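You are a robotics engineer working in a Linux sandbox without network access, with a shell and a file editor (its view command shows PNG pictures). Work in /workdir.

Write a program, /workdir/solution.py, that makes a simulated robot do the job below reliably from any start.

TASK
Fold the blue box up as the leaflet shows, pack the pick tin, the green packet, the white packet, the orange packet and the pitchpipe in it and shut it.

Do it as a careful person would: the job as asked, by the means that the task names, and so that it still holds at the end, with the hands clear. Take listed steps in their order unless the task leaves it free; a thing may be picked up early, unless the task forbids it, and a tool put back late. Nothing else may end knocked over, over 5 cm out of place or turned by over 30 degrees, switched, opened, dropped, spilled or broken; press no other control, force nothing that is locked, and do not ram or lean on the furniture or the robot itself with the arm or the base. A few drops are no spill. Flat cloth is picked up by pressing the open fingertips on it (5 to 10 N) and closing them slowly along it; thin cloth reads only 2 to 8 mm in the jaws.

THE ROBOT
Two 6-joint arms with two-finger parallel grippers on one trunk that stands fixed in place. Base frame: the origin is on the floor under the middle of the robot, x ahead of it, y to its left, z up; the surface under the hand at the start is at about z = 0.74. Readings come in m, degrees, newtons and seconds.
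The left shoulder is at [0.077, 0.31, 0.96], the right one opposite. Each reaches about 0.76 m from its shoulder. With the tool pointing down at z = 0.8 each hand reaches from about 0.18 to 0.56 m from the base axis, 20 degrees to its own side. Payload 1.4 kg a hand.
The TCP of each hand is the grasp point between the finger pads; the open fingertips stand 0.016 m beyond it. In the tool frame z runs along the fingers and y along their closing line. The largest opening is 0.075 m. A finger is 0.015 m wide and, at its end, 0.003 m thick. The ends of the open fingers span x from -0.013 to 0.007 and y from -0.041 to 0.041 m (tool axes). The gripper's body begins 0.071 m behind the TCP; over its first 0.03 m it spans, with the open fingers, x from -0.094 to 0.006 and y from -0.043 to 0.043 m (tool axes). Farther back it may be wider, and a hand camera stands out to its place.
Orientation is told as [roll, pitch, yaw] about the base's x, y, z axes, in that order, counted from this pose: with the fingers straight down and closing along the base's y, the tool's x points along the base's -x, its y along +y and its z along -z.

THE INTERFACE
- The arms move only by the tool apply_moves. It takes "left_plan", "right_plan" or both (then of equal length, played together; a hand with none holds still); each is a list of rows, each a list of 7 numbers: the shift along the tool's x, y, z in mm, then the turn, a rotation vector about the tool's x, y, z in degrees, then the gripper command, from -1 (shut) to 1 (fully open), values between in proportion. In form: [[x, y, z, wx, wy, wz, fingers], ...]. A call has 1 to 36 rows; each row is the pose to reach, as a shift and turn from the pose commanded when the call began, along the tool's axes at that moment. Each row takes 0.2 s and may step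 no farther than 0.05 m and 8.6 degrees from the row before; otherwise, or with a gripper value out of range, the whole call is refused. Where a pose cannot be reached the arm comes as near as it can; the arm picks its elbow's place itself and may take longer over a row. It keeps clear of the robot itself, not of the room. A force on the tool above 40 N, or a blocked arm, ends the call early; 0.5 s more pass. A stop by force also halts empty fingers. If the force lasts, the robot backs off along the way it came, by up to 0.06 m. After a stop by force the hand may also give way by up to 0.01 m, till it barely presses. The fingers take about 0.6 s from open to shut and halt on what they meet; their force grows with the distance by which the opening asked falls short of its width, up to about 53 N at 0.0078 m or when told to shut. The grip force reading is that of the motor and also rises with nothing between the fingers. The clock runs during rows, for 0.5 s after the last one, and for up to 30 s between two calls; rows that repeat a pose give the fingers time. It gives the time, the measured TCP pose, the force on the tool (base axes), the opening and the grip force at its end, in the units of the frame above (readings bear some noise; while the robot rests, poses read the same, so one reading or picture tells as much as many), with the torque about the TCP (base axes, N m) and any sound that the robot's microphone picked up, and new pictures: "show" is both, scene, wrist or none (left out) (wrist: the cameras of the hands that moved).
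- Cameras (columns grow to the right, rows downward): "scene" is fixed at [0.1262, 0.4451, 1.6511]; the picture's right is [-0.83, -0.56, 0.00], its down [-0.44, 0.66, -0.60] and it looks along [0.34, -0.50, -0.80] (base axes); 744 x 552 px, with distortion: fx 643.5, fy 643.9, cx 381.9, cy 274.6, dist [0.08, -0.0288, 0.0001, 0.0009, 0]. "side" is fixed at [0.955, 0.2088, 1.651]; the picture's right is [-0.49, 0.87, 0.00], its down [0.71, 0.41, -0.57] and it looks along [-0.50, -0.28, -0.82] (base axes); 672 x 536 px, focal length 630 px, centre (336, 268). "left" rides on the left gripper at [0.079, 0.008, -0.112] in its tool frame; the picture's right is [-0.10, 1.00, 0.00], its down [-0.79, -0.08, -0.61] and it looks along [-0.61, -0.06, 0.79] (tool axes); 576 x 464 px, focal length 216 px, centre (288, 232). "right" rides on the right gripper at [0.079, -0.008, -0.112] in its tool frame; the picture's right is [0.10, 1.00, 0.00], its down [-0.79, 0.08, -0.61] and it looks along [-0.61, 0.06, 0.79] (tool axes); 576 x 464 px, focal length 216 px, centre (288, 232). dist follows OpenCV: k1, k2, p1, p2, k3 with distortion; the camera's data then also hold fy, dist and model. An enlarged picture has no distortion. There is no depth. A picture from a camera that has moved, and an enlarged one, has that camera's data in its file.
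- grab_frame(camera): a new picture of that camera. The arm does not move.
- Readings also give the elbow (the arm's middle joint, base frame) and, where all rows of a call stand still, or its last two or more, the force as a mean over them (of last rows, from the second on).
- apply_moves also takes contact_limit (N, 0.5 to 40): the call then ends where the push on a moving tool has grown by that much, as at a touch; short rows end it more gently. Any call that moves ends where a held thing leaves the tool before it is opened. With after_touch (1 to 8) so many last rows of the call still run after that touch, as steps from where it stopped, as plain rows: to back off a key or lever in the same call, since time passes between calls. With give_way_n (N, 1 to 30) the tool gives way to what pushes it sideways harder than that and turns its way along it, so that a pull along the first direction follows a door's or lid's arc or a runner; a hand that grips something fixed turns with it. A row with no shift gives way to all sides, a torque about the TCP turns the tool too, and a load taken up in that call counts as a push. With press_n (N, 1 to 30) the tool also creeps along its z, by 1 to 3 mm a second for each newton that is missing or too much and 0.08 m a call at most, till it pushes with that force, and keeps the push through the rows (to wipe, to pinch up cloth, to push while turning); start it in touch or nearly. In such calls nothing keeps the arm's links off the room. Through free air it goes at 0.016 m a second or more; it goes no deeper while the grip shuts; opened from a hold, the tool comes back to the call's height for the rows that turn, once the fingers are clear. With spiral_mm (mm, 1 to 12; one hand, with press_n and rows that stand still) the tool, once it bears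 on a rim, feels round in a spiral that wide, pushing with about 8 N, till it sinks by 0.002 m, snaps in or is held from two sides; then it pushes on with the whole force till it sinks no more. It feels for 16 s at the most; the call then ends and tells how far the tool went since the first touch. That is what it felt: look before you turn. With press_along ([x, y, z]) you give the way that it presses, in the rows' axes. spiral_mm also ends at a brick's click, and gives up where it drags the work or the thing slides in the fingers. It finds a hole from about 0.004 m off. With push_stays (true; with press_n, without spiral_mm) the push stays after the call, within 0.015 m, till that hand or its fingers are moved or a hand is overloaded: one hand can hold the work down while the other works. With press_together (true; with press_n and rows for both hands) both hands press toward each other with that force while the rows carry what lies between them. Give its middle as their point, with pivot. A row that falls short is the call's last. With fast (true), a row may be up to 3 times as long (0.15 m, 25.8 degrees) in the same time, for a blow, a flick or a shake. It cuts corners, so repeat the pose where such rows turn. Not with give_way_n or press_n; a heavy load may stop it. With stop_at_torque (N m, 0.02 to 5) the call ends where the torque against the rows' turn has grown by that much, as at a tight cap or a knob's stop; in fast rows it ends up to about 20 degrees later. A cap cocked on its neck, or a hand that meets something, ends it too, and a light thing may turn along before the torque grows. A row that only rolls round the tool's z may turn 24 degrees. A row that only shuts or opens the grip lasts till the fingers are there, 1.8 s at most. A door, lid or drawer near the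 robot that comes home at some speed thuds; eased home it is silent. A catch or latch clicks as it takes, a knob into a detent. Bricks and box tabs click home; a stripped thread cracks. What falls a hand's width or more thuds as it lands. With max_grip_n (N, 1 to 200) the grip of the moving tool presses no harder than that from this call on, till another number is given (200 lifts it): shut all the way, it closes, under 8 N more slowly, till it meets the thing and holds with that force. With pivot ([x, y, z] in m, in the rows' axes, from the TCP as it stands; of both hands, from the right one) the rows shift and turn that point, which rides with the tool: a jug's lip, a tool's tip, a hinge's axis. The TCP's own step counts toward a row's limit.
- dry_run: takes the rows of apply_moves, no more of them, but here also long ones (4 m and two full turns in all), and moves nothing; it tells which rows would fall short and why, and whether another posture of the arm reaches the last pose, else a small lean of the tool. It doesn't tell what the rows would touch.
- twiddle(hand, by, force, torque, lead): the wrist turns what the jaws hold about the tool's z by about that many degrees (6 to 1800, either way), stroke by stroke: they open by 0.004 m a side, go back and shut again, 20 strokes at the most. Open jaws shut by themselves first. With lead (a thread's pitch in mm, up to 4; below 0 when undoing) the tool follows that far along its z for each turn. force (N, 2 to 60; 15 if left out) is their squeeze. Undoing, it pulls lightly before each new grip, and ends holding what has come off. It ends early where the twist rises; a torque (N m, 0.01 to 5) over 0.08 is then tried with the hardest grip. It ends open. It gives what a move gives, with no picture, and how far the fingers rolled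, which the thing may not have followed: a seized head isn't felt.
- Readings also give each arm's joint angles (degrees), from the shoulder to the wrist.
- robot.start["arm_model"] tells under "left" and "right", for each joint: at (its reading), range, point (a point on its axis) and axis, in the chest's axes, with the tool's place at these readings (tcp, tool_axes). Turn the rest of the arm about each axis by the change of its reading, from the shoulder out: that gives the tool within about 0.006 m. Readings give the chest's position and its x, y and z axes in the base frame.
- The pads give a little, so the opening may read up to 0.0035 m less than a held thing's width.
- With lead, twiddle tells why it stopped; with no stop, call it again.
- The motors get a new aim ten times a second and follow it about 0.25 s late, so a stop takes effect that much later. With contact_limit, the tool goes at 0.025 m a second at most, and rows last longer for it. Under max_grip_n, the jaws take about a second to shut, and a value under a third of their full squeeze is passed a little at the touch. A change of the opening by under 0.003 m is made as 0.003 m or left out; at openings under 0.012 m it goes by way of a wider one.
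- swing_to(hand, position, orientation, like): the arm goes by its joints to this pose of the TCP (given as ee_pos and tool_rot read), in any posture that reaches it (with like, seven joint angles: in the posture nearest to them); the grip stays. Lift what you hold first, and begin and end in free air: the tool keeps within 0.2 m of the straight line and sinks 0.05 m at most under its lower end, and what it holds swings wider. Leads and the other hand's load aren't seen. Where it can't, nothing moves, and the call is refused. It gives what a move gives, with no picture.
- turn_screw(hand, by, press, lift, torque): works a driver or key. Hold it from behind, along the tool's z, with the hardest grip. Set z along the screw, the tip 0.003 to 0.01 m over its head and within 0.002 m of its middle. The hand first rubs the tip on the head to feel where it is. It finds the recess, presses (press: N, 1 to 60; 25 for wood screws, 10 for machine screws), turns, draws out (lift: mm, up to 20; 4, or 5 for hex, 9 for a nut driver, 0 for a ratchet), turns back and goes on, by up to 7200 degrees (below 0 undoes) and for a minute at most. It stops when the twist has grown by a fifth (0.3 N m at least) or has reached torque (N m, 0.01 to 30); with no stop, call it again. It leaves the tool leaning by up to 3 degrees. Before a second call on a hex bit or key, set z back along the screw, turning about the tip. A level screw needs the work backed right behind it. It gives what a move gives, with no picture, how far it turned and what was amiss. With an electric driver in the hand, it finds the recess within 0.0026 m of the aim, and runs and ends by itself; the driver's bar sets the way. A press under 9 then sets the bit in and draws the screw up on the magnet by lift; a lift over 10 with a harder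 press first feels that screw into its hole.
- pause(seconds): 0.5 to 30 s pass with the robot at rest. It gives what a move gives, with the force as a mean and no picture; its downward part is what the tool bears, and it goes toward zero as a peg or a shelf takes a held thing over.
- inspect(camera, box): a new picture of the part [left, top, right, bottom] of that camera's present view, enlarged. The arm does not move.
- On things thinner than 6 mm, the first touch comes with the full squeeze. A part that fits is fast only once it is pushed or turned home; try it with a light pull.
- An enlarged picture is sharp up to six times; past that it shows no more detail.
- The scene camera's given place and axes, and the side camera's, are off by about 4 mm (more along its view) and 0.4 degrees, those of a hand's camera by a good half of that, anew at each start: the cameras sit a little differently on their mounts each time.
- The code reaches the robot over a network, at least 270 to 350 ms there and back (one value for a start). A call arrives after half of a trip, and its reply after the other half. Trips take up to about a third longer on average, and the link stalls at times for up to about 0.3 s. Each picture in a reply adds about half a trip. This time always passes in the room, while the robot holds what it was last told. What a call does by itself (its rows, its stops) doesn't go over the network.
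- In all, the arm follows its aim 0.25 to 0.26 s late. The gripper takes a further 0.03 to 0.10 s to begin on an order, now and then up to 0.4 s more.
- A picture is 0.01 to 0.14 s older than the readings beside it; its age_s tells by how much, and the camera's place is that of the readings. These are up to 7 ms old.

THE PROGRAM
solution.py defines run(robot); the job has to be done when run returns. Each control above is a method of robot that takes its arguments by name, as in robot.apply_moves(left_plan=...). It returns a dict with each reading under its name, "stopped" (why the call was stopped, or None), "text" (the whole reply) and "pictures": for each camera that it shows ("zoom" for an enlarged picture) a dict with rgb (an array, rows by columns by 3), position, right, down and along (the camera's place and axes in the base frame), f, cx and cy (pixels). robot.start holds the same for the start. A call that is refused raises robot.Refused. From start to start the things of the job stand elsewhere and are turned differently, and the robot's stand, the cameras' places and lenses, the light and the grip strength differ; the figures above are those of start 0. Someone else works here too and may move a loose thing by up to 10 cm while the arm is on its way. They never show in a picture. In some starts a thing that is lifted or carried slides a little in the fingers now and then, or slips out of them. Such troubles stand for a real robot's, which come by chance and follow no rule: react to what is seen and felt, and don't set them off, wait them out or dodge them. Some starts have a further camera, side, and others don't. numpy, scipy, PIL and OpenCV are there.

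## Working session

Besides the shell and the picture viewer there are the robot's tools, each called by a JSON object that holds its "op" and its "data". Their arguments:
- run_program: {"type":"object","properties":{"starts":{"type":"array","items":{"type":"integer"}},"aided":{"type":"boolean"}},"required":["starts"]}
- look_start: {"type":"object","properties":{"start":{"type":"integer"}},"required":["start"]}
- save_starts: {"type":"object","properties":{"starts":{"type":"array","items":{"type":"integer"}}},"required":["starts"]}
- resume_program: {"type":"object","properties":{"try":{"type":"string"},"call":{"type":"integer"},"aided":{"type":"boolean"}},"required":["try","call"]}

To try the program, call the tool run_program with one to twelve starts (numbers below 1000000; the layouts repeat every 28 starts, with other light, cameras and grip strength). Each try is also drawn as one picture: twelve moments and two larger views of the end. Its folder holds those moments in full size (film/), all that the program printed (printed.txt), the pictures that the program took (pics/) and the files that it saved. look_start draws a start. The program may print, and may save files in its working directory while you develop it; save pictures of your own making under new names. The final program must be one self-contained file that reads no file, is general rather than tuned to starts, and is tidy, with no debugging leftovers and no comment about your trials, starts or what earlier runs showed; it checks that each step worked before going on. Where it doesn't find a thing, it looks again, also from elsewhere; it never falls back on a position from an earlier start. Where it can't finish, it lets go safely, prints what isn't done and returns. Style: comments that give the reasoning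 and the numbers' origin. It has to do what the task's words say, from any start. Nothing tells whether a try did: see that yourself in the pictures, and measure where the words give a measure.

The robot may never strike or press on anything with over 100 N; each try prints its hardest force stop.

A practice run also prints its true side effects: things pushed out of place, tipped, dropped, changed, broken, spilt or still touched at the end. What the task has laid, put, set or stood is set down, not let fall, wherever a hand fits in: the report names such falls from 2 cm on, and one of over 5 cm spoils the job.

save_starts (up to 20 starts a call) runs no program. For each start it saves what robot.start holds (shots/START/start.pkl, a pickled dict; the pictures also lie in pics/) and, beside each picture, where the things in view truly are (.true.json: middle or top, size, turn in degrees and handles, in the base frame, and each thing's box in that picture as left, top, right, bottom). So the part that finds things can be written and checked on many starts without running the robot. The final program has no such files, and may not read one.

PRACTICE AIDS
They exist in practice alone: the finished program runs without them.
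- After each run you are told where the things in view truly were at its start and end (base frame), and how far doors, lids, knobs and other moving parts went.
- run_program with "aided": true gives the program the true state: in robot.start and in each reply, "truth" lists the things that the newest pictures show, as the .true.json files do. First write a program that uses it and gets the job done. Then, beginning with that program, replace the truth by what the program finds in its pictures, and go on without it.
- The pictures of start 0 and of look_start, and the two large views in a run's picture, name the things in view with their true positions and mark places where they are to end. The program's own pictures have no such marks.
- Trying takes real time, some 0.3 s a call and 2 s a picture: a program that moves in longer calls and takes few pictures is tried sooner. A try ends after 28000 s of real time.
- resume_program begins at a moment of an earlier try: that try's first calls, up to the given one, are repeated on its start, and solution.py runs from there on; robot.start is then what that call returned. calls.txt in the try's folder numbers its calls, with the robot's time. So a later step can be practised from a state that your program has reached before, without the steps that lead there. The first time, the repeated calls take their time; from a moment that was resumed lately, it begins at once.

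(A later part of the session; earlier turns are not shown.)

```bash
cd /workdir && cat src/30_vision.py
```

```text
# --------------------------------------------------------------------------- pictures

# Hues as (log(red / green), log(blue / green)), counted from that of the table's wood in the same
# picture, which takes out each camera's cast. They are medians over many pictures.
WOOD = (0.14, -0.29)
HUES = {'wood': (0, 0), 'planks': (0.13, 0.19), 'grey': (-0.125, 0.26), 'blue': (-0.53, 0.65),
        'red': (0.75, 0.17), 'green': (-0.58, -0.19), 'orange': (0.48, -0.57)}
GREYS = ('grey', 'white', 'black')
COLOURS = [*HUES, 'white', 'black']


class View:
    """A picture with its camera. `pose` has the picture's right, down and along as its axes."""

    def __init__(self, picture, camera):
        self.camera = camera
        axes = np.array([picture['right'], picture['down'], picture['along']]).T
        self.pose = pose(picture['position'], Rotation.from_matrix(axes).as_matrix())
        self.seat, self.joints = self.pose, None  # for a hand's camera: on the tool, and the arm's
        self.focal = np.array([picture['f'], picture.get('fy', picture['f'])])
        # The given centre counts from the picture's corner, array indices from a pixel's middle.
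        self.centre = np.array([picture['cx'], picture['cy']]) - 0.5
        self.dist = np.array(picture.get('dist', np.zeros(5)), float)

        smooth = cv2.GaussianBlur(np.asarray(picture['rgb'], np.float32), (0, 0), 0.7)
        self.blueness = smooth[..., 2] - smooth[..., 0]
        logs = np.log(smooth + 4)
        hue, light = logs[..., [0, 2]] - logs[..., [1]], logs[..., 1]
        woody = np.all(np.abs(hue - WOOD) < (0.13, 0.14), -1) & (light > 3.5)
        enough = woody.mean() > 0.01
        hue -= np.median(hue[woody], 0) if enough else WOOD
        light = light - (np.median(light[woody]) if enough else 4.9)
        self.label = np.uint8(np.argmin([((hue - h) ** 2).sum(-1) for h in np.float32(list(HUES.values()))], 0))
        grey = self.label == COLOURS.index('grey')
        self.label[grey & (light > -0.25)] = COLOURS.index('white')
        self.label[grey & (light < -0.35)] = COLOURS.index('black')
        # The arms are grey, black and white; thin grey lines are only blue and wood blurred.
        square = np.ones((5, 5), np.uint8)
        self.hidden = cv2.dilate(cv2.morphologyEx(np.uint8(grey) * 255, cv2.MORPH_OPEN, square), square)

    def shows(self, *colours):
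        """1 where the picture has one of these colours, else 0."""
        return np.float32([name in colours for name in COLOURS])[self.label]

    def pixels(self, local):
        """Pixels of points given in the camera's own frame."""
        xy = local[..., :2] / np.maximum(local[..., 2:], 1e-3)
        if self.dist.any():
            k1, k2, p1, p2, k3 = self.dist
            x, y = xy[..., 0], xy[..., 1]
            r = np.minimum(x * x + y * y, 1.5)
            s = 1 + r * (k1 + r * (k2 + r * k3))
            xy = np.stack([x * s + 2 * p1 * x * y + p2 * (r + 2 * x * x),
                           y * s + p1 * (r + 2 * y * y) + 2 * p2 * x * y], -1)
        return xy * self.focal + self.centre

    def project(self, points):
        return self.pixels(apply(inverse(self.pose), points))

    def rays(self, pixels):
        """Directions, in the camera's own frame, of the rays through these pixels."""
        xy = (pixels - self.centre) / self.focal
        ones = np.ones(xy.shape[:-1] + (1,))
        for _ in range(4 if self.dist.any() else 0):
            xy = xy + (pixels - self.pixels(np.concatenate([xy, ones], -1))) / self.focal
        return np.concatenate([xy, ones], -1)

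    def shadow(self, points, level):
        """Where these points seem to lie on a level."""
        eye = self.pose[:3, 3]
        return eye + (points - eye) * (eye[2] - level) / np.maximum(eye[2] - points[:, 2:], 0.01)

    def within(self, pixels, margin):
        size = np.array(self.label.shape[::-1])
        return np.all((pixels > margin) & (pixels < size - 1 - margin), -1)


def sample(image, pixels):
    """Interpolated values at an array of pixels (rows x columns x 2); 0 outside the picture."""
    pixels = np.clip(pixels, -1e4, 1e4).astype(np.float32)
    return cv2.remap(image, pixels[..., 0], pixels[..., 1], cv2.INTER_LINEAR)


# --------------------------------------------------------------------------- seen from above

class Plan:
    """A square grid on a level, in which pictures and outlines are compared as seen from above."""

    def __init__(self, middle, half, cell, level=TABLE):
        self.middle, self.cell, self.half = np.array(middle[:2]), cell, round(half / cell)
        self.level = level

    def points(self):
        steps = np.arange(-self.half, self.half + 1) * self.cell
        x, y = np.meshgrid(steps + self.middle[0], steps + self.middle[1])
        return np.stack([x, y, np.full_like(x, self.level)], -1)

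    def picture(self, view, image):
        return sample(image, view.project(self.points))

    def draw(self, outlines):
        canvas = np.zeros((2 * self.half + 1,) * 2, np.uint8)
        for outline in outlines:
            corners = ((outline[:, :2] - self.middle) / self.cell + self.half) * 16
            cv2.fillPoly(canvas, [np.round(corners).astype(np.int32)], 255, cv2.LINE_AA, 4)
        return canvas.astype(np.float32) / 255

    def stencil(self, within, around=None):
        """Weights that give the mean within some outlines, less that in a band around them."""
        inner = self.draw(within)
        if around is None:
            return inner / inner.sum()
        band = np.maximum(self.draw(around) - inner, 0)
        return inner / inner.sum() - band / band.sum()


def match(views, image, stencil, size, middle, span, cell, yaws, level=TABLE):
    """The frame, within `span` of `middle`, at which a shape of this size fits the views best.

    Also gives its score in the best view. The scores are cubed before they are summed, so that
    views in which something stands in the way count for little."""
    small, shifts = Plan(middle, size, cell, level), Plan(middle, span, cell, level)
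    large = Plan(middle, (small.half + shifts.half) * cell, cell, level)
    maps = [(view, large.picture(view, image(view))) for view in views]
    best = -1.0, 0.0, on_table(*middle[:2])
    for yaw in yaws:
        frame = on_table(*middle[:2], yaw)
        scores = np.array([cv2.matchTemplate(seen, stencil(small, view, frame), cv2.TM_CCORR)
                           for view, seen in maps])
        total = (np.maximum(scores, 0) ** 3).sum(0)
        at = np.unravel_index(total.argmax(), total.shape)
        if total[at] > best[0]:
            best = total[at], scores[:, at[0], at[1]].max(), on_table(*shifts.points[at][:2], yaw)
    return best[2], best[1]


def find_table(views):
    """The frame at the table's front right corner: wood within its two edges, none outside."""
    def stencil(plan, view, frame):
        def bands(near, far):
            return [apply(frame, rectangle(near, far, near, 0.62)),
                    apply(frame, rectangle(near, 0.48, near, far))]
        return plan.stencil(bands(0, 0.04), bands(-0.04, 0.04))

    def image(view):  # the blank may overhang the edge, so blue tells nothing
        return view.shows('wood') + 0.5 * view.shows('blue')

    frame, _ = match(views, image, stencil, 0.66, (0.45, -0.35), 0.4, 0.01, range(-60, 61, 3))
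    yaws = heading(frame) + np.arange(-3, 3.1, 0.5)
    return match(views, image, stencil, 0.66, frame[:3, 3], 0.03, 0.003, yaws)


def find_box(views, box, span, turn):
    """The box, folded as it is, moved to where its outline covers most blue and least else."""
    def stencil(plan, view, frame):
        return plan.stencil([view.shadow(o, TABLE) for o in Box(frame, box.angles).outlines()])

    def image(view):  # an arm may hide part of it, so grey tells nothing
        return 2 * view.shows('blue') + view.shows(*GREYS) - 1

    yaws = heading(box.frame) + np.arange(-turn, turn + 0.1, 3)
    frame, _ = match(views, image, stencil, 0.33, box.frame[:3, 3], span, 0.006, yaws)
    yaws = heading(frame) + np.arange(-3, 3.1, 1)
    frame, score = match(views, image, stencil, 0.33, frame[:3, 3], 0.015, 0.003, yaws)
    return Box(frame, box.angles), score


def fit_thing(views, thing, middle, span, cell, yaws, base=TABLE):
    """The frame at which a thing's outline parts its colour and its print from what is around."""
    level = base + thing.size[2] / 2 * MM

    def stencil(plan, view, frame):
        def outline(margin):
            foot = apply(frame, thing.footprint(margin))[:, :2]
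            corners = np.vstack([np.insert(foot, 2, z, axis=1) for z in (base, 2 * level - base)])
            return [cv2.convexHull(np.float32(view.shadow(corners, level)[:, :2]))[:, 0]]
        return plan.stencil(outline(0), outline(6))

    return match(views, lambda view: view.shows(thing.colour, *GREYS), stencil, 0.06, middle,
                 span, cell, [0] if thing.round else yaws, level)


def find_thing(views, thing, middle, span, allowed):
    """A thing's frame, or None. `allowed` tells for an array of points whether it may be there."""
    plan = Plan(middle, span, 0.004, TABLE + 0.012)
    spot = Plan(middle, 0.055, 0.004)
    ring = np.linalg.norm(spot.points[..., :2] - spot.middle, axis=-1)
    core, around = ring < 0.015, (ring > 0.038) & (ring < 0.052)
    weights = np.float32(core / core.sum() - around / around.sum())
    scores = np.array([cv2.filter2D(plan.picture(view, view.shows(thing.colour)), -1, weights)
                       for view in views])
    total = (np.maximum(scores - 0.15, 0) ** 2).sum(0) * allowed(plan.points)
    found = []
    for _ in range(3):
        at = np.unravel_index(total.argmax(), total.shape)
        if total[at] < 0.05:
            break
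        best = np.argsort(-scores[:, at[0], at[1]])[:4]
        frame, score = fit_thing([views[i] for i in best], thing, plan.points[at], 0.02, 0.002,
                                 range(0, 180, 6))
        if score > 0.55:  # a thing in full view scores 0.8 to 0.95, a corner of an arm under 0.5
            found.append((score ** 3 * total[at], frame))
        total[np.linalg.norm(plan.points - plan.points[at], axis=-1) < 0.04] = 0
    return max(found, key=lambda pair: pair[0])[1] if found else None


# --------------------------------------------------------------------------- the box's rims

def first_hit(to_camera, rays):
    """The index of the panel whose face each ray meets first (-1: none)."""
    depth, index = np.full(len(rays), np.inf), np.full(len(rays), -1)
    for i, (name, t) in enumerate(to_camera.items()):
        eye, d, outline = inverse(t)[:3, 3], rays @ t[:3, :3], PANELS[name].outline
        along = ((CARD * MM if eye[2] > 0 else 0.0) - eye[2]) / (d[:, 2] + 1e-12)
        xy = eye[:2] + along[:, None] * d[:, :2]
        hit = (along > 0) & (along < depth) & np.all((xy > outline.min(0)) & (xy < outline.max(0)), 1)
        if hit.any():
            hit[hit] = inside(outline, xy[hit])
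        if name == 'floor':
            hit &= ~(inside(SLOTS[0], xy) | inside(SLOTS[1], xy))
        depth[hit], index[hit] = along[hit], i
    return index


def visible_rims(view, poses, only):
    """The points of some panels' rims at which the picture should turn from blue to something else.

    Gives each one's panel, its place in the camera's frame, its pixel and the outward direction."""
    to_camera = {name: inverse(view.pose) @ t for name, t in poses.items()}
    parts = []
    for name in only:
        t, (rim, outward, cut) = to_camera[name], RIMS[name]
        up = np.array([0, 0, math.copysign(CARD / 2 * MM, inverse(t)[2, 3])])
        local = apply(t, rim + up)
        at = view.pixels(local)
        tangent = outward[:, [1, 0, 2]] * [1, -1, 0]
        normal = unit((view.pixels(apply(t, rim + up + MM * tangent)) - at)[:, ::-1] * [1, -1] + 1e-9)
        out = ((view.pixels(apply(t, rim + up + MM * outward)) - at) * normal).sum(1)
        normal *= np.sign(out)[:, None]
        # A cut edge is brown: where it is 2 px wide it shows even in front of another panel.
        brown = cut & (((view.pixels(apply(t, rim - up)) - at) * normal).sum(1) > 2)
        keep = view.within(at, 4) & (local[:, 2] > 0.03) & (np.abs(out) > 0.12)
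        index = np.full(len(rim), list(PANELS).index(name))
        parts.append([part[keep] for part in (index, local, at, normal, brown)])
    index, local, at, normal, brown = map(np.concatenate, zip(*parts))
    rays = view.rays(np.vstack([at + step * normal for step in (-1.2, 2, 4)]))
    own, near, far = first_hit(to_camera, rays).reshape(3, -1)
    keep = (own == index) & (brown | ((near < 0) & (far < 0)))
    return index[keep], local[keep], at[keep], normal[keep]


def find_rims(view, pixels, normals, reach):
    """How far along each normal the blue ends (px), whether it does so within reach, and whether
    the place is in view at all."""
    if not len(pixels):
        return np.zeros(0), np.zeros(0, bool), np.zeros(0, bool)
    steps = np.arange(-reach - 2.5, reach + 2.51, 0.5)
    line = pixels[:, None] + steps[None, :, None] * normals[:, None]
    blue, hidden = sample(view.blueness, line), sample(view.hidden, line)
    offsets, before = steps[4:-4], blue[:, :-8]
    fall = blue[:, 2:-6] - blue[:, 6:-2]
    clear = np.maximum(hidden[:, 4:-4], hidden[:, 8:]) < 25
    good = (before > 15) & (fall > 0.35 * before) & clear
    good[:, 1:-1] &= (fall[:, 1:-1] >= fall[:, :-2]) & (fall[:, 1:-1] >= fall[:, 2:])
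    good[:, [0, -1]] = False
    best = np.argmin(np.where(good, np.abs(offsets), 1e9), 1).clip(1, len(offsets) - 2)
    rows = np.arange(len(pixels))
    a, b, c = (fall[rows, best + k] for k in (-1, 0, 1))
    peak = np.clip(0.25 * (a - c) / np.minimum(a - 2 * b + c, -1e-6), -0.25, 0.25)
    return offsets[best] + peak, good[rows, best], clear[:, len(offsets) // 2]


def agreement(views, box, only=tuple(PANELS)):
    """How many points of these panels' rims are in view, and how many of those are where told."""
    poses, in_view, met = box.poses(), 0, 0
    for view in views:
        _, _, pixels, normals = visible_rims(view, poses, only)
        _, found, clear = find_rims(view, pixels, normals, 1.5 if view.joints is None else 3)
        in_view, met = in_view + (found | clear).sum(), met + found.sum()
    return in_view, met


class Eyes:
    """Takes pictures, and fits the box to them, and with it the errors of cameras and joints."""

    def __init__(self, robot, hands):
        self.robot, self.hands = robot, hands
        self.fixed = [name for name in ('side', 'scene') if name in robot.start['pictures']]
        self.forget()

    def forget(self):
        self.mount = {name: np.zeros(6) for name in (*self.fixed, *HANDS)}  # mm and degrees
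        self.hands.offset = {hand: np.zeros(6) for hand in HANDS}

    def views(self, hands):
        return [self.view(camera) for camera in (*self.fixed, *hands)]

    def view(self, camera):
        view = View(self.robot.grab_frame(camera=camera)['pictures'][camera], camera)
        if camera in HANDS:
            view.seat = inverse(read_pose(self.hands.reply, camera)) @ view.pose
            view.joints = self.hands.joints(camera)
        self.place(view)
        return view

    def place(self, view, mount=0.0, offset=0.0):
        """Give a view its true pose. Returns its arm's joint axes as (points, directions)."""
        mount = self.mount[view.camera] + mount
        view.pose = view.seat @ pose(mount[:3] * MM, rot_vec(mount[3:]))
        if view.joints is None:
            return None
        q = view.joints + self.hands.offset[view.camera] + offset
        tool, *axes = self.hands.chain[view.camera].forward(q)
        view.pose = tool @ view.pose
        return axes

    def fit(self, views, box, play, reaches, learn=False):
        """The box that fits the rims best, by least squares with each unknown's spread as a prior.

        The unknowns, in mm and degrees: the box's place, its creases (`play` gives their spreads),
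        a small error of each view's own and, to `learn` them, the cameras' mounts and the joints'
        offsets. The rims are sought anew for each of the `reaches` (mm)."""
        spread = {'box': [30, 30, 10], 'creases': [play.get(name, 1e-3) for name in PANELS]}
        for i, view in enumerate(views):
            on_hand = view.joints is not None
            spread[i] = np.repeat((0.8, 0.25) if on_hand else (0.4, 0.03), 3)
            if learn:
                spread[view.camera] = np.repeat((2.5, 0.25) if on_hand else (5, 0.5), 3)
                if on_hand:
                    spread[view.camera, 'joints'] = np.full(6, 2.5)
        ends = np.cumsum([0] + [len(s) for s in spread.values()])
        column = {key: slice(a, b) for key, a, b in zip(spread, ends, ends[1:])}
        prior, x = 1 / np.concatenate(list(spread.values())) ** 2, np.zeros(ends[-1])
        hangs = np.array([[n in carried_by(crease) for crease in PANELS] for n in PANELS])

        def value(key):
            return x[column[key]] if key in column else 0.0

        def moved():
            dx, dy, turn = value('box')
            angles = {n: box.angles.get(n, 0.0) + d for n, d in zip(PANELS, value('creases'))}
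            return Box(box.frame @ pose((dx * MM, dy * MM, 0), rot_z(turn)), angles)

        for reach in reaches:
            now, rows, misses, scales = moved(), [], [], []
            poses = now.poses()
            creases = ([apply(t, PANELS[n].point) for n, t in poses.items()],
                       [t[:3, :3] @ PANELS[n].axis for n, t in poses.items()])
            for i, view in enumerate(views):
                arm = self.place(view, value(i) + value(view.camera), value((view.camera, 'joints')))
                index, local, pixels, normals = visible_rims(view, poses, PANELS)
                if len(index) < 10:
                    continue
                span = max(2, round(reach * MM * view.focal[0] / np.median(local[:, 2])))
                miss, found, _ = find_rims(view, pixels, normals, span)
                # How far a rim's image moves along its normal for each m that its point moves.
                across = normals * view.focal / local[:, 2:]
                pull = np.c_[across, -(across * local[:, :2]).sum(1) / local[:, 2]] @ view.pose[:3, :3].T
                moment = np.cross(apply(view.pose, local), pull)

                def by_turns(points, axes):
                    return np.radians(moment @ np.transpose(axes) + pull @ np.cross(points, axes).T)

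                def by_motion(t):
                    return np.c_[pull @ t[:3, :3] * MM, by_turns([t[:3, 3]] * 3, t[:3, :3].T)]

                jac = np.zeros((len(index), len(x)))
                jac[:, column['box']] = by_motion(now.frame)[:, [0, 1, 5]]
                jac[:, column['creases']] = by_turns(*creases) * hangs[index]
                jac[:, column[i]] = -by_motion(view.pose)
                if learn:
                    jac[:, column[view.camera]] = jac[:, column[i]]
                    if arm:
                        jac[:, column[view.camera, 'joints']] = -by_turns(*arm)
                rows.append(jac[found])
                misses.append(miss[found])
                scales.append(np.full(found.sum(), 0.3 + span / 4))
            if not rows:
                break
            jac, miss, scale = map(np.concatenate, (rows, misses, scales))
            step = np.zeros(len(x))
            for _ in range(4):
                # Neighbouring points share their errors, so each counts as if 2 px were its noise.
                weight = 0.25 / (1 + ((miss - jac @ step) / scale) ** 2)
                step = np.linalg.solve((jac.T * weight) @ jac + np.diag(prior),
                                       jac.T @ (weight * miss) - prior * x)
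            x += step
        for camera in self.mount:
            self.mount[camera] = self.mount[camera] + value(camera)
        for hand in HANDS:
            self.hands.offset[hand] = self.hands.offset[hand] + value((hand, 'joints'))
        for i, view in enumerate(views):
            self.place(view, value(i))
        return moved()

    def track(self, views, box, ranges):
        """The box after small moves, and with the creases in `ranges` anywhere within those."""
        play = {name: 4 for name in PANELS if abs(box.angles.get(name, 0)) > 3}
        box = self.fit(views, box, play, (10, 5))
        for name, (low, high) in ranges.items():
            def merit(angle):
                in_view, met = agreement(views, box.folded({name: angle}), carried_by(name))
                return met - 0.3 * in_view - 0.1 * abs(angle - box.angles.get(name, 0))

            # Steps that move the panel's far end by about 3 mm.
            far = max(np.abs((PANELS[n].outline - PANELS[name].point[:2])
                             @ PANELS[name].axis[[1, 0]]).max() for n in carried_by(name))
            box = box.folded({name: max(np.arange(low, high + 0.1, max(1.5, 0.17 / far)), key=merit)})
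            play[name] = 8
        return self.fit(views, box, play, (5, 3, 2))
```

```bash
cd /workdir && cat src/40_hands.py src/90_dev.py; cat dev.sh b.sh tools/lg.sh
```

```text
# --------------------------------------------------------------------------- the hands

TIP = pose([0, 0, 14.5 * MM])  # the fingers' ends, seen from the TCP
OPEN = 75.0
# N m per radian, from how far each joint gives way while a hand presses on the table.
STIFFNESS = np.array([260, 350, 200, 48, 15, 11.0])
# The hand's shape in mm from the fingers' ends, measured in close-ups. A finger thickens toward
# its root, and its edge on the tool's -x side slants at 43 degrees.
FINGER = np.array([(0, 2.5), (22, 6), (30, 7), (40, 11), (60, 20), (72, 24)])
PALM = np.array([(x, y, -100, 18) for x in (-77, -45, -12) for y in (-27, 0, 27)]
                + [(-44, 0, -135, 32), (-44, 0, -170, 32)]  # the neck
                + [(x, 0, -145, 12) for x in (0, 20, 40, 60)] + [(82, 0, -135, 22)])  # the camera
BEAM = (np.eye(4), (-0.2, -0.5, 0), (0.165, 0.5, 0.857))  # the part of the robot that it keeps off


def finger_face(spacing):
    """Points over a finger's outer face: (x, thickness, z)."""
    return np.array([(x, np.interp(depth, *FINGER.T), -depth) for depth in np.arange(0, 73, spacing)
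                     for x in np.linspace(-6 - 0.93 * depth, 6, 2 + int(depth / (spacing + 4)))])


FINE_FACE, COARSE_FACE = finger_face(2), finger_face(12)


@dataclasses.dataclass(frozen=True)
class Tip:
    """Where the fingers' ends are to be, in a frame that lies on the table (mm, degrees, N)."""
    place: tuple
    lean: tuple = (0, 0)  # how far the wrist leans toward the frame's x and y
    yaw: float = 0.0  # at 0 the fingers close along y, and the camera stands out toward -x
    width: float = 0.0
    finger: int = 0  # place is that of the pad on the tool's +y or -y side; 0: midway between them
    push: tuple = (0, 0, 0)  # on the work
    squeeze: bool = False  # the jaws are told to shut, and `width` is that of what they hold
    carry: np.ndarray = dataclasses.field(default_factory=pose)  # moves the frame, hand and all

    def but(self, **changes):
        return dataclasses.replace(self, **changes)

    def shifted(self, *by):
        return self.but(place=np.add(self.place, by), push=(0, 0, 0))

    def pressing(self, force):
        return self.but(push=(0, 0, -force))

    def opening(self):
        return 0.0 if self.squeeze else self.width

    def pose(self, frame):
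        nod, tilt, _ = rot_z(-self.yaw) @ [*self.lean, 0]
        axes = rot_z(self.yaw) @ rot_vec((-tilt, 0, 0)) @ rot_vec((0, nod, 0)) @ TOOL_DOWN
        middle = self.place - axes[:, 1] * self.finger * self.width / 2
        return frame @ self.carry @ pose(middle * MM, axes)


class Hands:
    """Moves the hands to true poses: it allows for the joints' offsets and for their softness."""

    def __init__(self, robot):
        self.robot, self.reply = robot, robot.start
        self.chain = {h: Chain(robot.start, h) for h in HANDS}
        self.offset = {h: np.zeros(6) for h in HANDS}
        self.aim = {h: read_pose(robot.start, h) for h in HANDS}
        self.opening = {h: self.width(h) for h in HANDS}
        self.clicks = 0

    def width(self, hand):
        return self.reply[hand + '_grip_width'] / MM

    def joints(self, hand):
        """The joint angles as read, made exact from the finer reading of the pose."""
        coarse = np.array(self.reply[hand + '_joint angles'])[Chain.USED]
        return self.chain[hand].solve(read_pose(self.reply, hand), coarse, margin=-2)[0]

    def tip(self, hand):
        return self.chain[hand].forward(self.joints(hand) + self.offset[hand])[0] @ TIP

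    def posture(self, hand, tip, frame, ease=0):
        """The joint readings that give this tip, or None where the arm doesn't reach it.

        To get there the wrist may lean toward the shoulder by up to `ease` degrees more."""
        chain = self.chain[hand]
        toward = unit((apply(inverse(frame @ tip.carry), chain.points[0]) / MM - tip.place)[:2])
        for more in range(0, ease + 1, 3):
            goal = tip.but(lean=tip.lean + more * toward).pose(frame)
            q, reached = chain.solve(goal @ inverse(TIP), chain.guess(goal), margin=-3)
            _, points, axes = chain.forward(q)
            levers = np.cross(axes, apply(goal, [0, tip.finger * tip.width / 2 * MM, 0]) - points)
            q += np.degrees(levers @ (frame[:3, :3] @ tip.push) / STIFFNESS) - self.offset[hand]
            if reached and np.all((q > chain.low + 1) & (q < chain.high - 1)):
                return q
        return None

    def needed_posture(self, hand, tip, frame, ease):
        q = self.posture(hand, tip, frame, ease)
        if q is None:
            raise Trouble(f'the {hand} hand does not reach {np.round(tip.pose(frame)[:3, 3], 3)}')
        return q

    def body(self, hand, q, width):
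        """Spheres (x, y, z, radius) that fill a hand, its wrist's motors and its forearm."""
        tool, points, axes = self.chain[hand].forward(q + self.offset[hand])
        x, thick, z = COARSE_FACE.T
        local = np.vstack([np.c_[x, s * (width + thick) / 2, z, thick / 2] for s in (1, -1)] + [PALM])
        arm = [(*(points[4] - 0.02 * axes[4]), 0.042), (*points[3], 0.046)]
        arm += [(*(points[3] + k / 4 * (points[2] - points[3])), 0.036) for k in (1, 2, 3, 4)]
        return np.vstack([np.c_[apply(tool @ TIP, local[:, :3] * MM), local[:, 3] * MM], arm])

    def clearance(self, state, blocks):
        """For each sphere of both arms, the way to the nearest block or to the other arm."""
        left, right = (self.body(h, state[h][:6], state[h][6]) for h in HANDS)
        apart = cdist(left[:, :3], right[:, :3]) - left[:, 3:] - right[:, 3]
        return np.minimum(distances(blocks, np.vstack([left, right])), np.r_[apart.min(1), apart.min(0)])

    def raised(self, hand, state, height):
        """A hand's joints and opening with its tool lifted to a height, or as near as it goes."""
        tool = self.chain[hand].forward(state[:6])[0]
        if tool[2, 3] >= height:
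            return state
        tool[2, 3] = height
        return np.r_[self.chain[hand].solve(tool, state[:6], margin=4)[0], state[6]]

    def states_between(self, start, end):
        """States from one to another, in steps that are short enough for a row."""
        count = 1
        for h in HANDS:
            tools = [self.chain[h].forward(q)[0] for q in np.linspace(start[h][:6], end[h][:6], 4)]
            shift, turn = np.max([gap(a, b) for a, b in zip(tools, tools[1:])], 0)
            count = max(count, math.ceil(3 * shift / 0.035), math.ceil(3 * turn / 7.5))
        return [{h: start[h] + (end[h] - start[h]) * (k + 1) / count for h in HANDS}
                for k in range(count)]

    def travel(self, frame, goals, blocks):
        """Bring hands to their tips through free air: by the lowest way that stays 20 mm off
        everything (or as far off as its ends are), together or one after the other."""
        start = {h: np.r_[self.joints(h), self.width(h)] for h in HANDS}
        end = {**start, **{h: np.r_[self.needed_posture(h, tip, frame, 45), tip.width]
                           for h, tip in goals.items()}}
        need = np.minimum(self.clearance(start, blocks), self.clearance(end, blocks)).clip(None, 0.02)
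        orders = [[tuple(goals)]] + ([[(h,), (OTHER[h],)] for h in HANDS] if len(goals) > 1 else [])
        best = np.inf, None
        for height, order in itertools.product((0, 0.87, 0.93, 1.02), orders):
            legs, state = [], start
            for group in order:
                states = []
                for ends, level in ((start, height), (end, height), (end, 0)):
                    via = {**state, **{h: self.raised(h, ends[h], level) for h in group}}
                    states, state = states + self.states_between(state, via), via
                legs.append((group, states))
            lack = max((need - self.clearance(s, blocks)).max() for _, states in legs for s in states)
            if lack < best[0]:
                best = lack, legs
            if lack < 0.003:
                break
        if best[0] > 0.018:
            raise Trouble('there is no free way for the hands')
        for group, states in best[1]:
            self.play({h: [(self.chain[h].forward(s[h][:6])[0], s[h][6]) for s in states]
                       for h in group})

    def go(self, frame, ways, step=30.0, turn=8.0, dwell=0.0, **options):
        """Lead the hands in step through their lists of tips, by at most `step` mm a row."""
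        rows = {h: [] for h in ways}
        last = {h: (self.aim[h], self.opening[h]) for h in ways}
        for k in range(max(map(len, ways.values()))):
            tips = {h: way[min(k, len(way) - 1)] for h, way in ways.items()}
            goal = {h: (self.chain[h].forward(self.needed_posture(h, tip, frame, 12))[0], tip.opening())
                    for h, tip in tips.items()}
            count = 1
            for h in ways:
                shift, angle = gap(last[h][0] @ TIP, goal[h][0] @ TIP)
                # The jaws close by some 25 mm in a row's time; 15 leaves them a reserve.
                count = max(count, shift / MM / step, angle / turn,
                            abs(goal[h][1] - last[h][1]) / min(step, 15))
            for share in np.arange(1, math.ceil(count) + 1) / math.ceil(count):
                for h in ways:
                    (a, wide_a), (b, wide_b) = last[h], goal[h]
                    rows[h].append((blend(a, b, share), wide_a + share * (wide_b - wide_a)))
            last = goal
        self.play({h: r + [r[-1]] * round(dwell / 0.2) for h, r in rows.items()}, **options)

    def grip(self, hand, width, force=200):
        self.play({hand: [(self.aim[hand], width)] * 3}, max_grip_n=force)

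    def rise(self, height):
        """Lift both hands straight up, where they are below this height."""
        rows = {}
        for h in HANDS:
            state = self.raised(h, np.r_[self.joints(h), self.opening[h]], height)
            goal = self.chain[h].forward(state[:6])[0]
            rows[h] = [(blend(self.aim[h], goal, k / 10), self.opening[h]) for k in range(1, 11)]
        self.play(rows)

    def play(self, rows, **options):
        """Send rows of (pose, opening), 36 a call."""
        for first in range(0, len(next(iter(rows.values()))), 36):
            plans = {}
            for h in rows:
                steps = [(inverse(self.aim[h]) @ t, w) for t, w in rows[h][first:first + 36]]
                plans[h + '_plan'] = [[*(t[:3, 3] / MM).tolist(), *vec_rot(t[:3, :3]).tolist(),
                                       float(np.clip(2 * w / OPEN - 1, -1, 1))] for t, w in steps]
            try:
                self.reply = self.robot.apply_moves(**plans, **options)
            except self.robot.Refused as refusal:
                raise Trouble(f'a move was refused: {refusal}') from None
            for h in rows:
                self.aim[h], self.opening[h] = rows[h][first:first + 36][-1]
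            self.clicks += self.reply['text'].count('click')
            stop = self.reply['stopped'] or ('out of reach' in self.reply['text'] and 'out of reach')
            if stop:
                self.aim = {h: read_pose(self.reply, h) for h in HANDS}
                raise Slipped(stop) if 'left the tool' in stop else Trouble(stop)


# ---- dev only
import pickle,time,os,sys,glob,traceback
np.set_printoptions(suppress=True,linewidth=200,precision=1); cv2.setNumThreads(1)
STOP=None; CHEAT=False; ZOOM=True
TRUE={'left side':'left side','right side':'right side','left front ear':'left front ear','right front ear':'right front ear','left back ear':'left back ear','right back ear':'right back ear','front wall':'front','wall top':'top','inner wall':'inner','back wall':'back','lid':'lid','lid flap':'flap','left lid wing':'left wing','right lid wing':'right wing'}
def ab(n): return ''.join(w[0] for w in n.split()) if ' ' in n else n
def caller():
    f=sys._getframe(2); skip=('go','play','travel','travel_alone','approach','<lambda>','hold','grip','dplay','dlook','g','look','attempt','views','view','<listcomp>')
    while f.f_code.co_name in skip: f=f.f_back
    return f'{f.f_code.co_name}:{f.f_lineno}'
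class Tap:
    def __init__(s,robot): s.r=robot; s.start=dict(robot.start); s.Refused=robot.Refused; s.n=0; s.seen={}; s.truth={}; s.pics=[]; s.job=None; s.take(robot.start)
    def take(s,r):
        ch=''
        for t in r.get('truth',[]):
            s.truth[t['name']]=t
            if 'now' in t and t['name'][9:] in TRUE:
                k=TRUE[t['name'][9:]]
                if abs(t['now']-s.seen.get(k,0))>=1.5: ch+=f" {ab(k)}:{t['now']:.0f}"; s.seen[k]=t['now']
        return ch
    def box(s):
        b=s.truth.get('blue box'); return b and on_table(*b['centre'][:2],b['yaw']+90)
    def __getattr__(s,k):
        f=getattr(s.r,k)
        def g(**kw):
            r=f(**kw); s.n+=1; ch=s.take(r); J=s.job
            if k=='grab_frame': s.pics.append((kw['camera'],{**J.hands.reply,**r}))
            elif k=='apply_moves' and J.box is not None:
                o=''; H=J.hands; H.reply=r; B=J.box.frame
                for h in HANDS:
                    p=(inverse(B)@H.tip(h))[:3,3]*1000
                    if p[2]<125 and (h+'_plan' in kw or ch): o+=f" {h[0]}({p[0]:.0f},{p[1]:.0f},{p[2]:.0f})w{H.width(h):.0f}F{tuple(int(round(x)) for x in B[:3,:3].T@r[h+'_ft_force'])}".replace(', ',',')
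                if s.box() is not None:
                    b=s.truth['blue box']; c=apply(inverse(B),b['centre'])*1000-s.bias; o+=f" box({c[0]:.0f},{c[1]:.0f},{c[2]:.0f}){wrap(b['yaw']+90-heading(B)):.0f}/{b.get('tilt')}"
                x=' '.join(l[:100] for l in r['text'].split('\n') if 'heard' in l or 'stopped' in l or 'reach' in l)
                LOG.write(f"{s.n} {caller()}{o}{ch} {x}\n"); LOG.flush()
            return r
        return g
    bias=np.zeros(3)
def small(r):
    r=dict(r); r['pictures']={c:{**p,'rgb':cv2.imencode('.png',np.asarray(p['rgb']))[1]} for c,p in r['pictures'].items()}; r.pop('arm_model',0); return r
def dump(J,tag,**more):
    T=J.hands.robot; T.k=getattr(T,'_k',0) if '_k' in T.__dict__ else 0; T._k=T.k+1
    pickle.dump(dict(tag=tag,pics=[(c,small(r)) for c,r in T.pics],mount=J.eyes.mount,offset=J.hands.offset,truth=dict(T.truth),seen=dict(T.seen),model=MODEL,**more),open(f'look{T.n:03d}.pkl','wb')); T.pics=[]
class DevJob(Job):
    def look(s,step_back=False):
        T=s.hands.robot; T.pics=[]; prior=(s.box.frame,dict(s.box.angles)); doubts=dict(s.doubts); tag=caller(); t0=time.process_time(); views=[]
        try: views=super().look(step_back); return views
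        finally:
            o=f'{T.n} LOOK {tag} {len(T.pics)}p {time.process_time()-t0:.1f}s {"/".join(str(int(x)) for x in agreement(views,s.box)) if views else "FAILED"}'
            if T.box() is not None:
                e=inverse(s.box.frame)@T.box(); o+=f' e({e[0,3]*1000-T.bias[0]:.0f},{e[1,3]*1000-T.bias[1]:.0f}){heading(e):.1f}'
            o+=''.join(f' {ab(k)}:{s.angle(k):.0f}'+(f'({T.seen.get(k,0):.0f})' if T.truth else '') for k in PANELS if k in doubts or (T.truth and abs(s.angle(k)-T.seen.get(k,0))>6))
            LOG.write(o+'\n'); LOG.flush(); dump(s,tag,prior=prior,doubts=doubts,result=(s.box.frame,dict(s.box.angles)))
            if CHEAT and T.truth: s.box=s.box.folded({k:T.seen[k] for k in doubts if k in T.seen})
    def errors(s,things):
        T=s.hands.robot; o=''
        for th in things:
            t=T.truth.get(th.name); f=s.places.get(th)
            if f is None: o+=f' {th.name[:5]}:--'
            elif t: e=(np.array(t['centre'])-f[:3,3]-s.box.frame[:3,:3]@T.bias/1000)*1000; o+=f" {th.name[:5]}:({e[0]:.0f},{e[1]:.0f}){0 if th.round else wrap(heading(f)-t['yaw'],180):.0f}"
        return o
    def locate(s,thing,hand):
        T=s.hands.robot; T.pics=[]; tag=caller(); old=s.places.get(thing)
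        try: super().locate(thing,hand)
        finally:
            LOG.write(f"{T.n} LOCATE {tag} {len(T.pics)}p{s.errors([thing])} moved {0 if old is None or thing not in s.places else gap(old,s.places[thing])[0]*1000:.0f}\n"); dump(s,tag,thing=thing.name,old=old,table=s.table,result=(s.box.frame,dict(s.box.angles)))
    def survey(s):
        T=s.hands.robot
        try: super().survey()
        finally:
            if T.box() is not None and s.box: e=inverse(s.box.frame)@T.box(); T.bias=np.r_[e[:2,3]*1000,0]
            LOG.write(f'SURVEY table {s.table[:2,3]*1000} {heading(s.table):.1f} box {s.box.frame[:2,3]*1000} {heading(s.box.frame):.0f} bias {T.bias[:2]}{s.errors(THINGS)} off {s.hands.offset}\n'.replace('array',''))
            dump(s,'survey',table=s.table,result=(s.box.frame,{}))
def state(J):
    T=J.hands.robot
    return dict(aim=J.hands.aim,opening=J.hands.opening,offset=J.hands.offset,mount=J.eyes.mount,fixed=J.eyes.fixed,table=J.table,box=(J.box.frame,J.box.angles),station=J.station,doubts=J.doubts,
        places={t.name:f for t,f in J.places.items()},packed={t.name:f for t,f in J.packed.items()},seen=T.seen,truth=T.truth,bias=T.bias,n=T.n,model=MODEL,clock=J.hands.reply['clock'],ee=J.hands.reply['right_ee_pos'])
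def run(robot):
    global LOG,MODEL
    LOG=open('log.txt','w'); T=Tap(robot); first=0; S=None
    if robot.start['clock']>1:
        for f in sorted(glob.glob('/workdir/runs/*/state_*.pkl'))[::-1]:
            if abs(float(f.split('_')[-1][:-4])-robot.start['clock'])<0.35:
                S=pickle.load(open(f,'rb'))
                if np.abs(np.array(S['ee'])-robot.start['right_ee_pos']).max()<.003: break
                S=None
        T.start.update({k:v for k,v in S['model'].items() if k not in T.start}); T.start.setdefault('pictures',{})
    MODEL={k:T.start[k] for k in('arm_model','chest position','chest axes')}
    J=T.job=DevJob(T)
    if S:
        H=J.hands; H.aim,H.opening,H.offset=S['aim'],S['opening'],S['offset']; J.eyes.mount,J.eyes.fixed=S['mount'],S['fixed']; J.table,J.station,J.doubts=S['table'],S['station'],S['doubts']; J.box=Box(*S['box'])
        N={t.name:t for t in THINGS}; J.places={N[k]:f for k,f in S['places'].items()}; J.packed={N[k]:f for k,f in S['packed'].items()}; T.seen,T.truth,T.bias,T.n=S['seen'],S['truth'],S['bias'],S['n']; first=S['next']
    say=lambda *a:(LOG.write('>> '+' '.join(map(str,a))+'\n'),LOG.flush())
    globals()['print']=say; t0=time.time(); res='done'
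    for k,step in list(enumerate(J.steps()))[first:]:
        try: step()
        except Trouble as e: res=f'NOT DONE {step.__name__}: {e}'; say(res); J.let_go(); break
        except Exception: res='CRASH '+step.__name__; say(res,traceback.format_exc()); break
        say('END',step.__name__,'call',T.n,f"t={J.hands.reply['clock']:.0f} real={time.time()-t0:.0f} cpu={time.process_time():.0f}")
        pickle.dump({**state(J),'next':k+1},open(f"state_{T.n}_{J.hands.reply['clock']:.2f}.pkl",'wb'))
        if step.__name__==STOP: break
    sys.stdout.write(res+'\n')
#!/bin/bash
# dev.sh [python settings]
cd /workdir; (echo "import os; os.environ['OMP_NUM_THREADS']=os.environ['OPENBLAS_NUM_THREADS']='1'"; cat src/[1-9]*.py; echo "$1") > solution.py; python3 -m py_compile solution.py
#!/bin/bash
cd /workdir; cat "$@" > solution.py; python3 -m py_compile solution.py
#!/bin/bash
# lg.sh run from to : condensed log
f=/workdir/runs/$1/log.txt
if [ -z "$2" ]; then grep -a "^>>\|LOOK until\|FAILED\|stopped\|reach" $f | sed 's/LOOK until:[0-9]* //; s/ real=.*//; s/[0-9]p [0-9.]*s //' | cut -c1-170; else awk -v a=$2 -v b=$3 '{if($1+0>0)n=$1+0; if(n>=a&&n<=b)print}' $f | cut -c1-${4:-170}; fi
```

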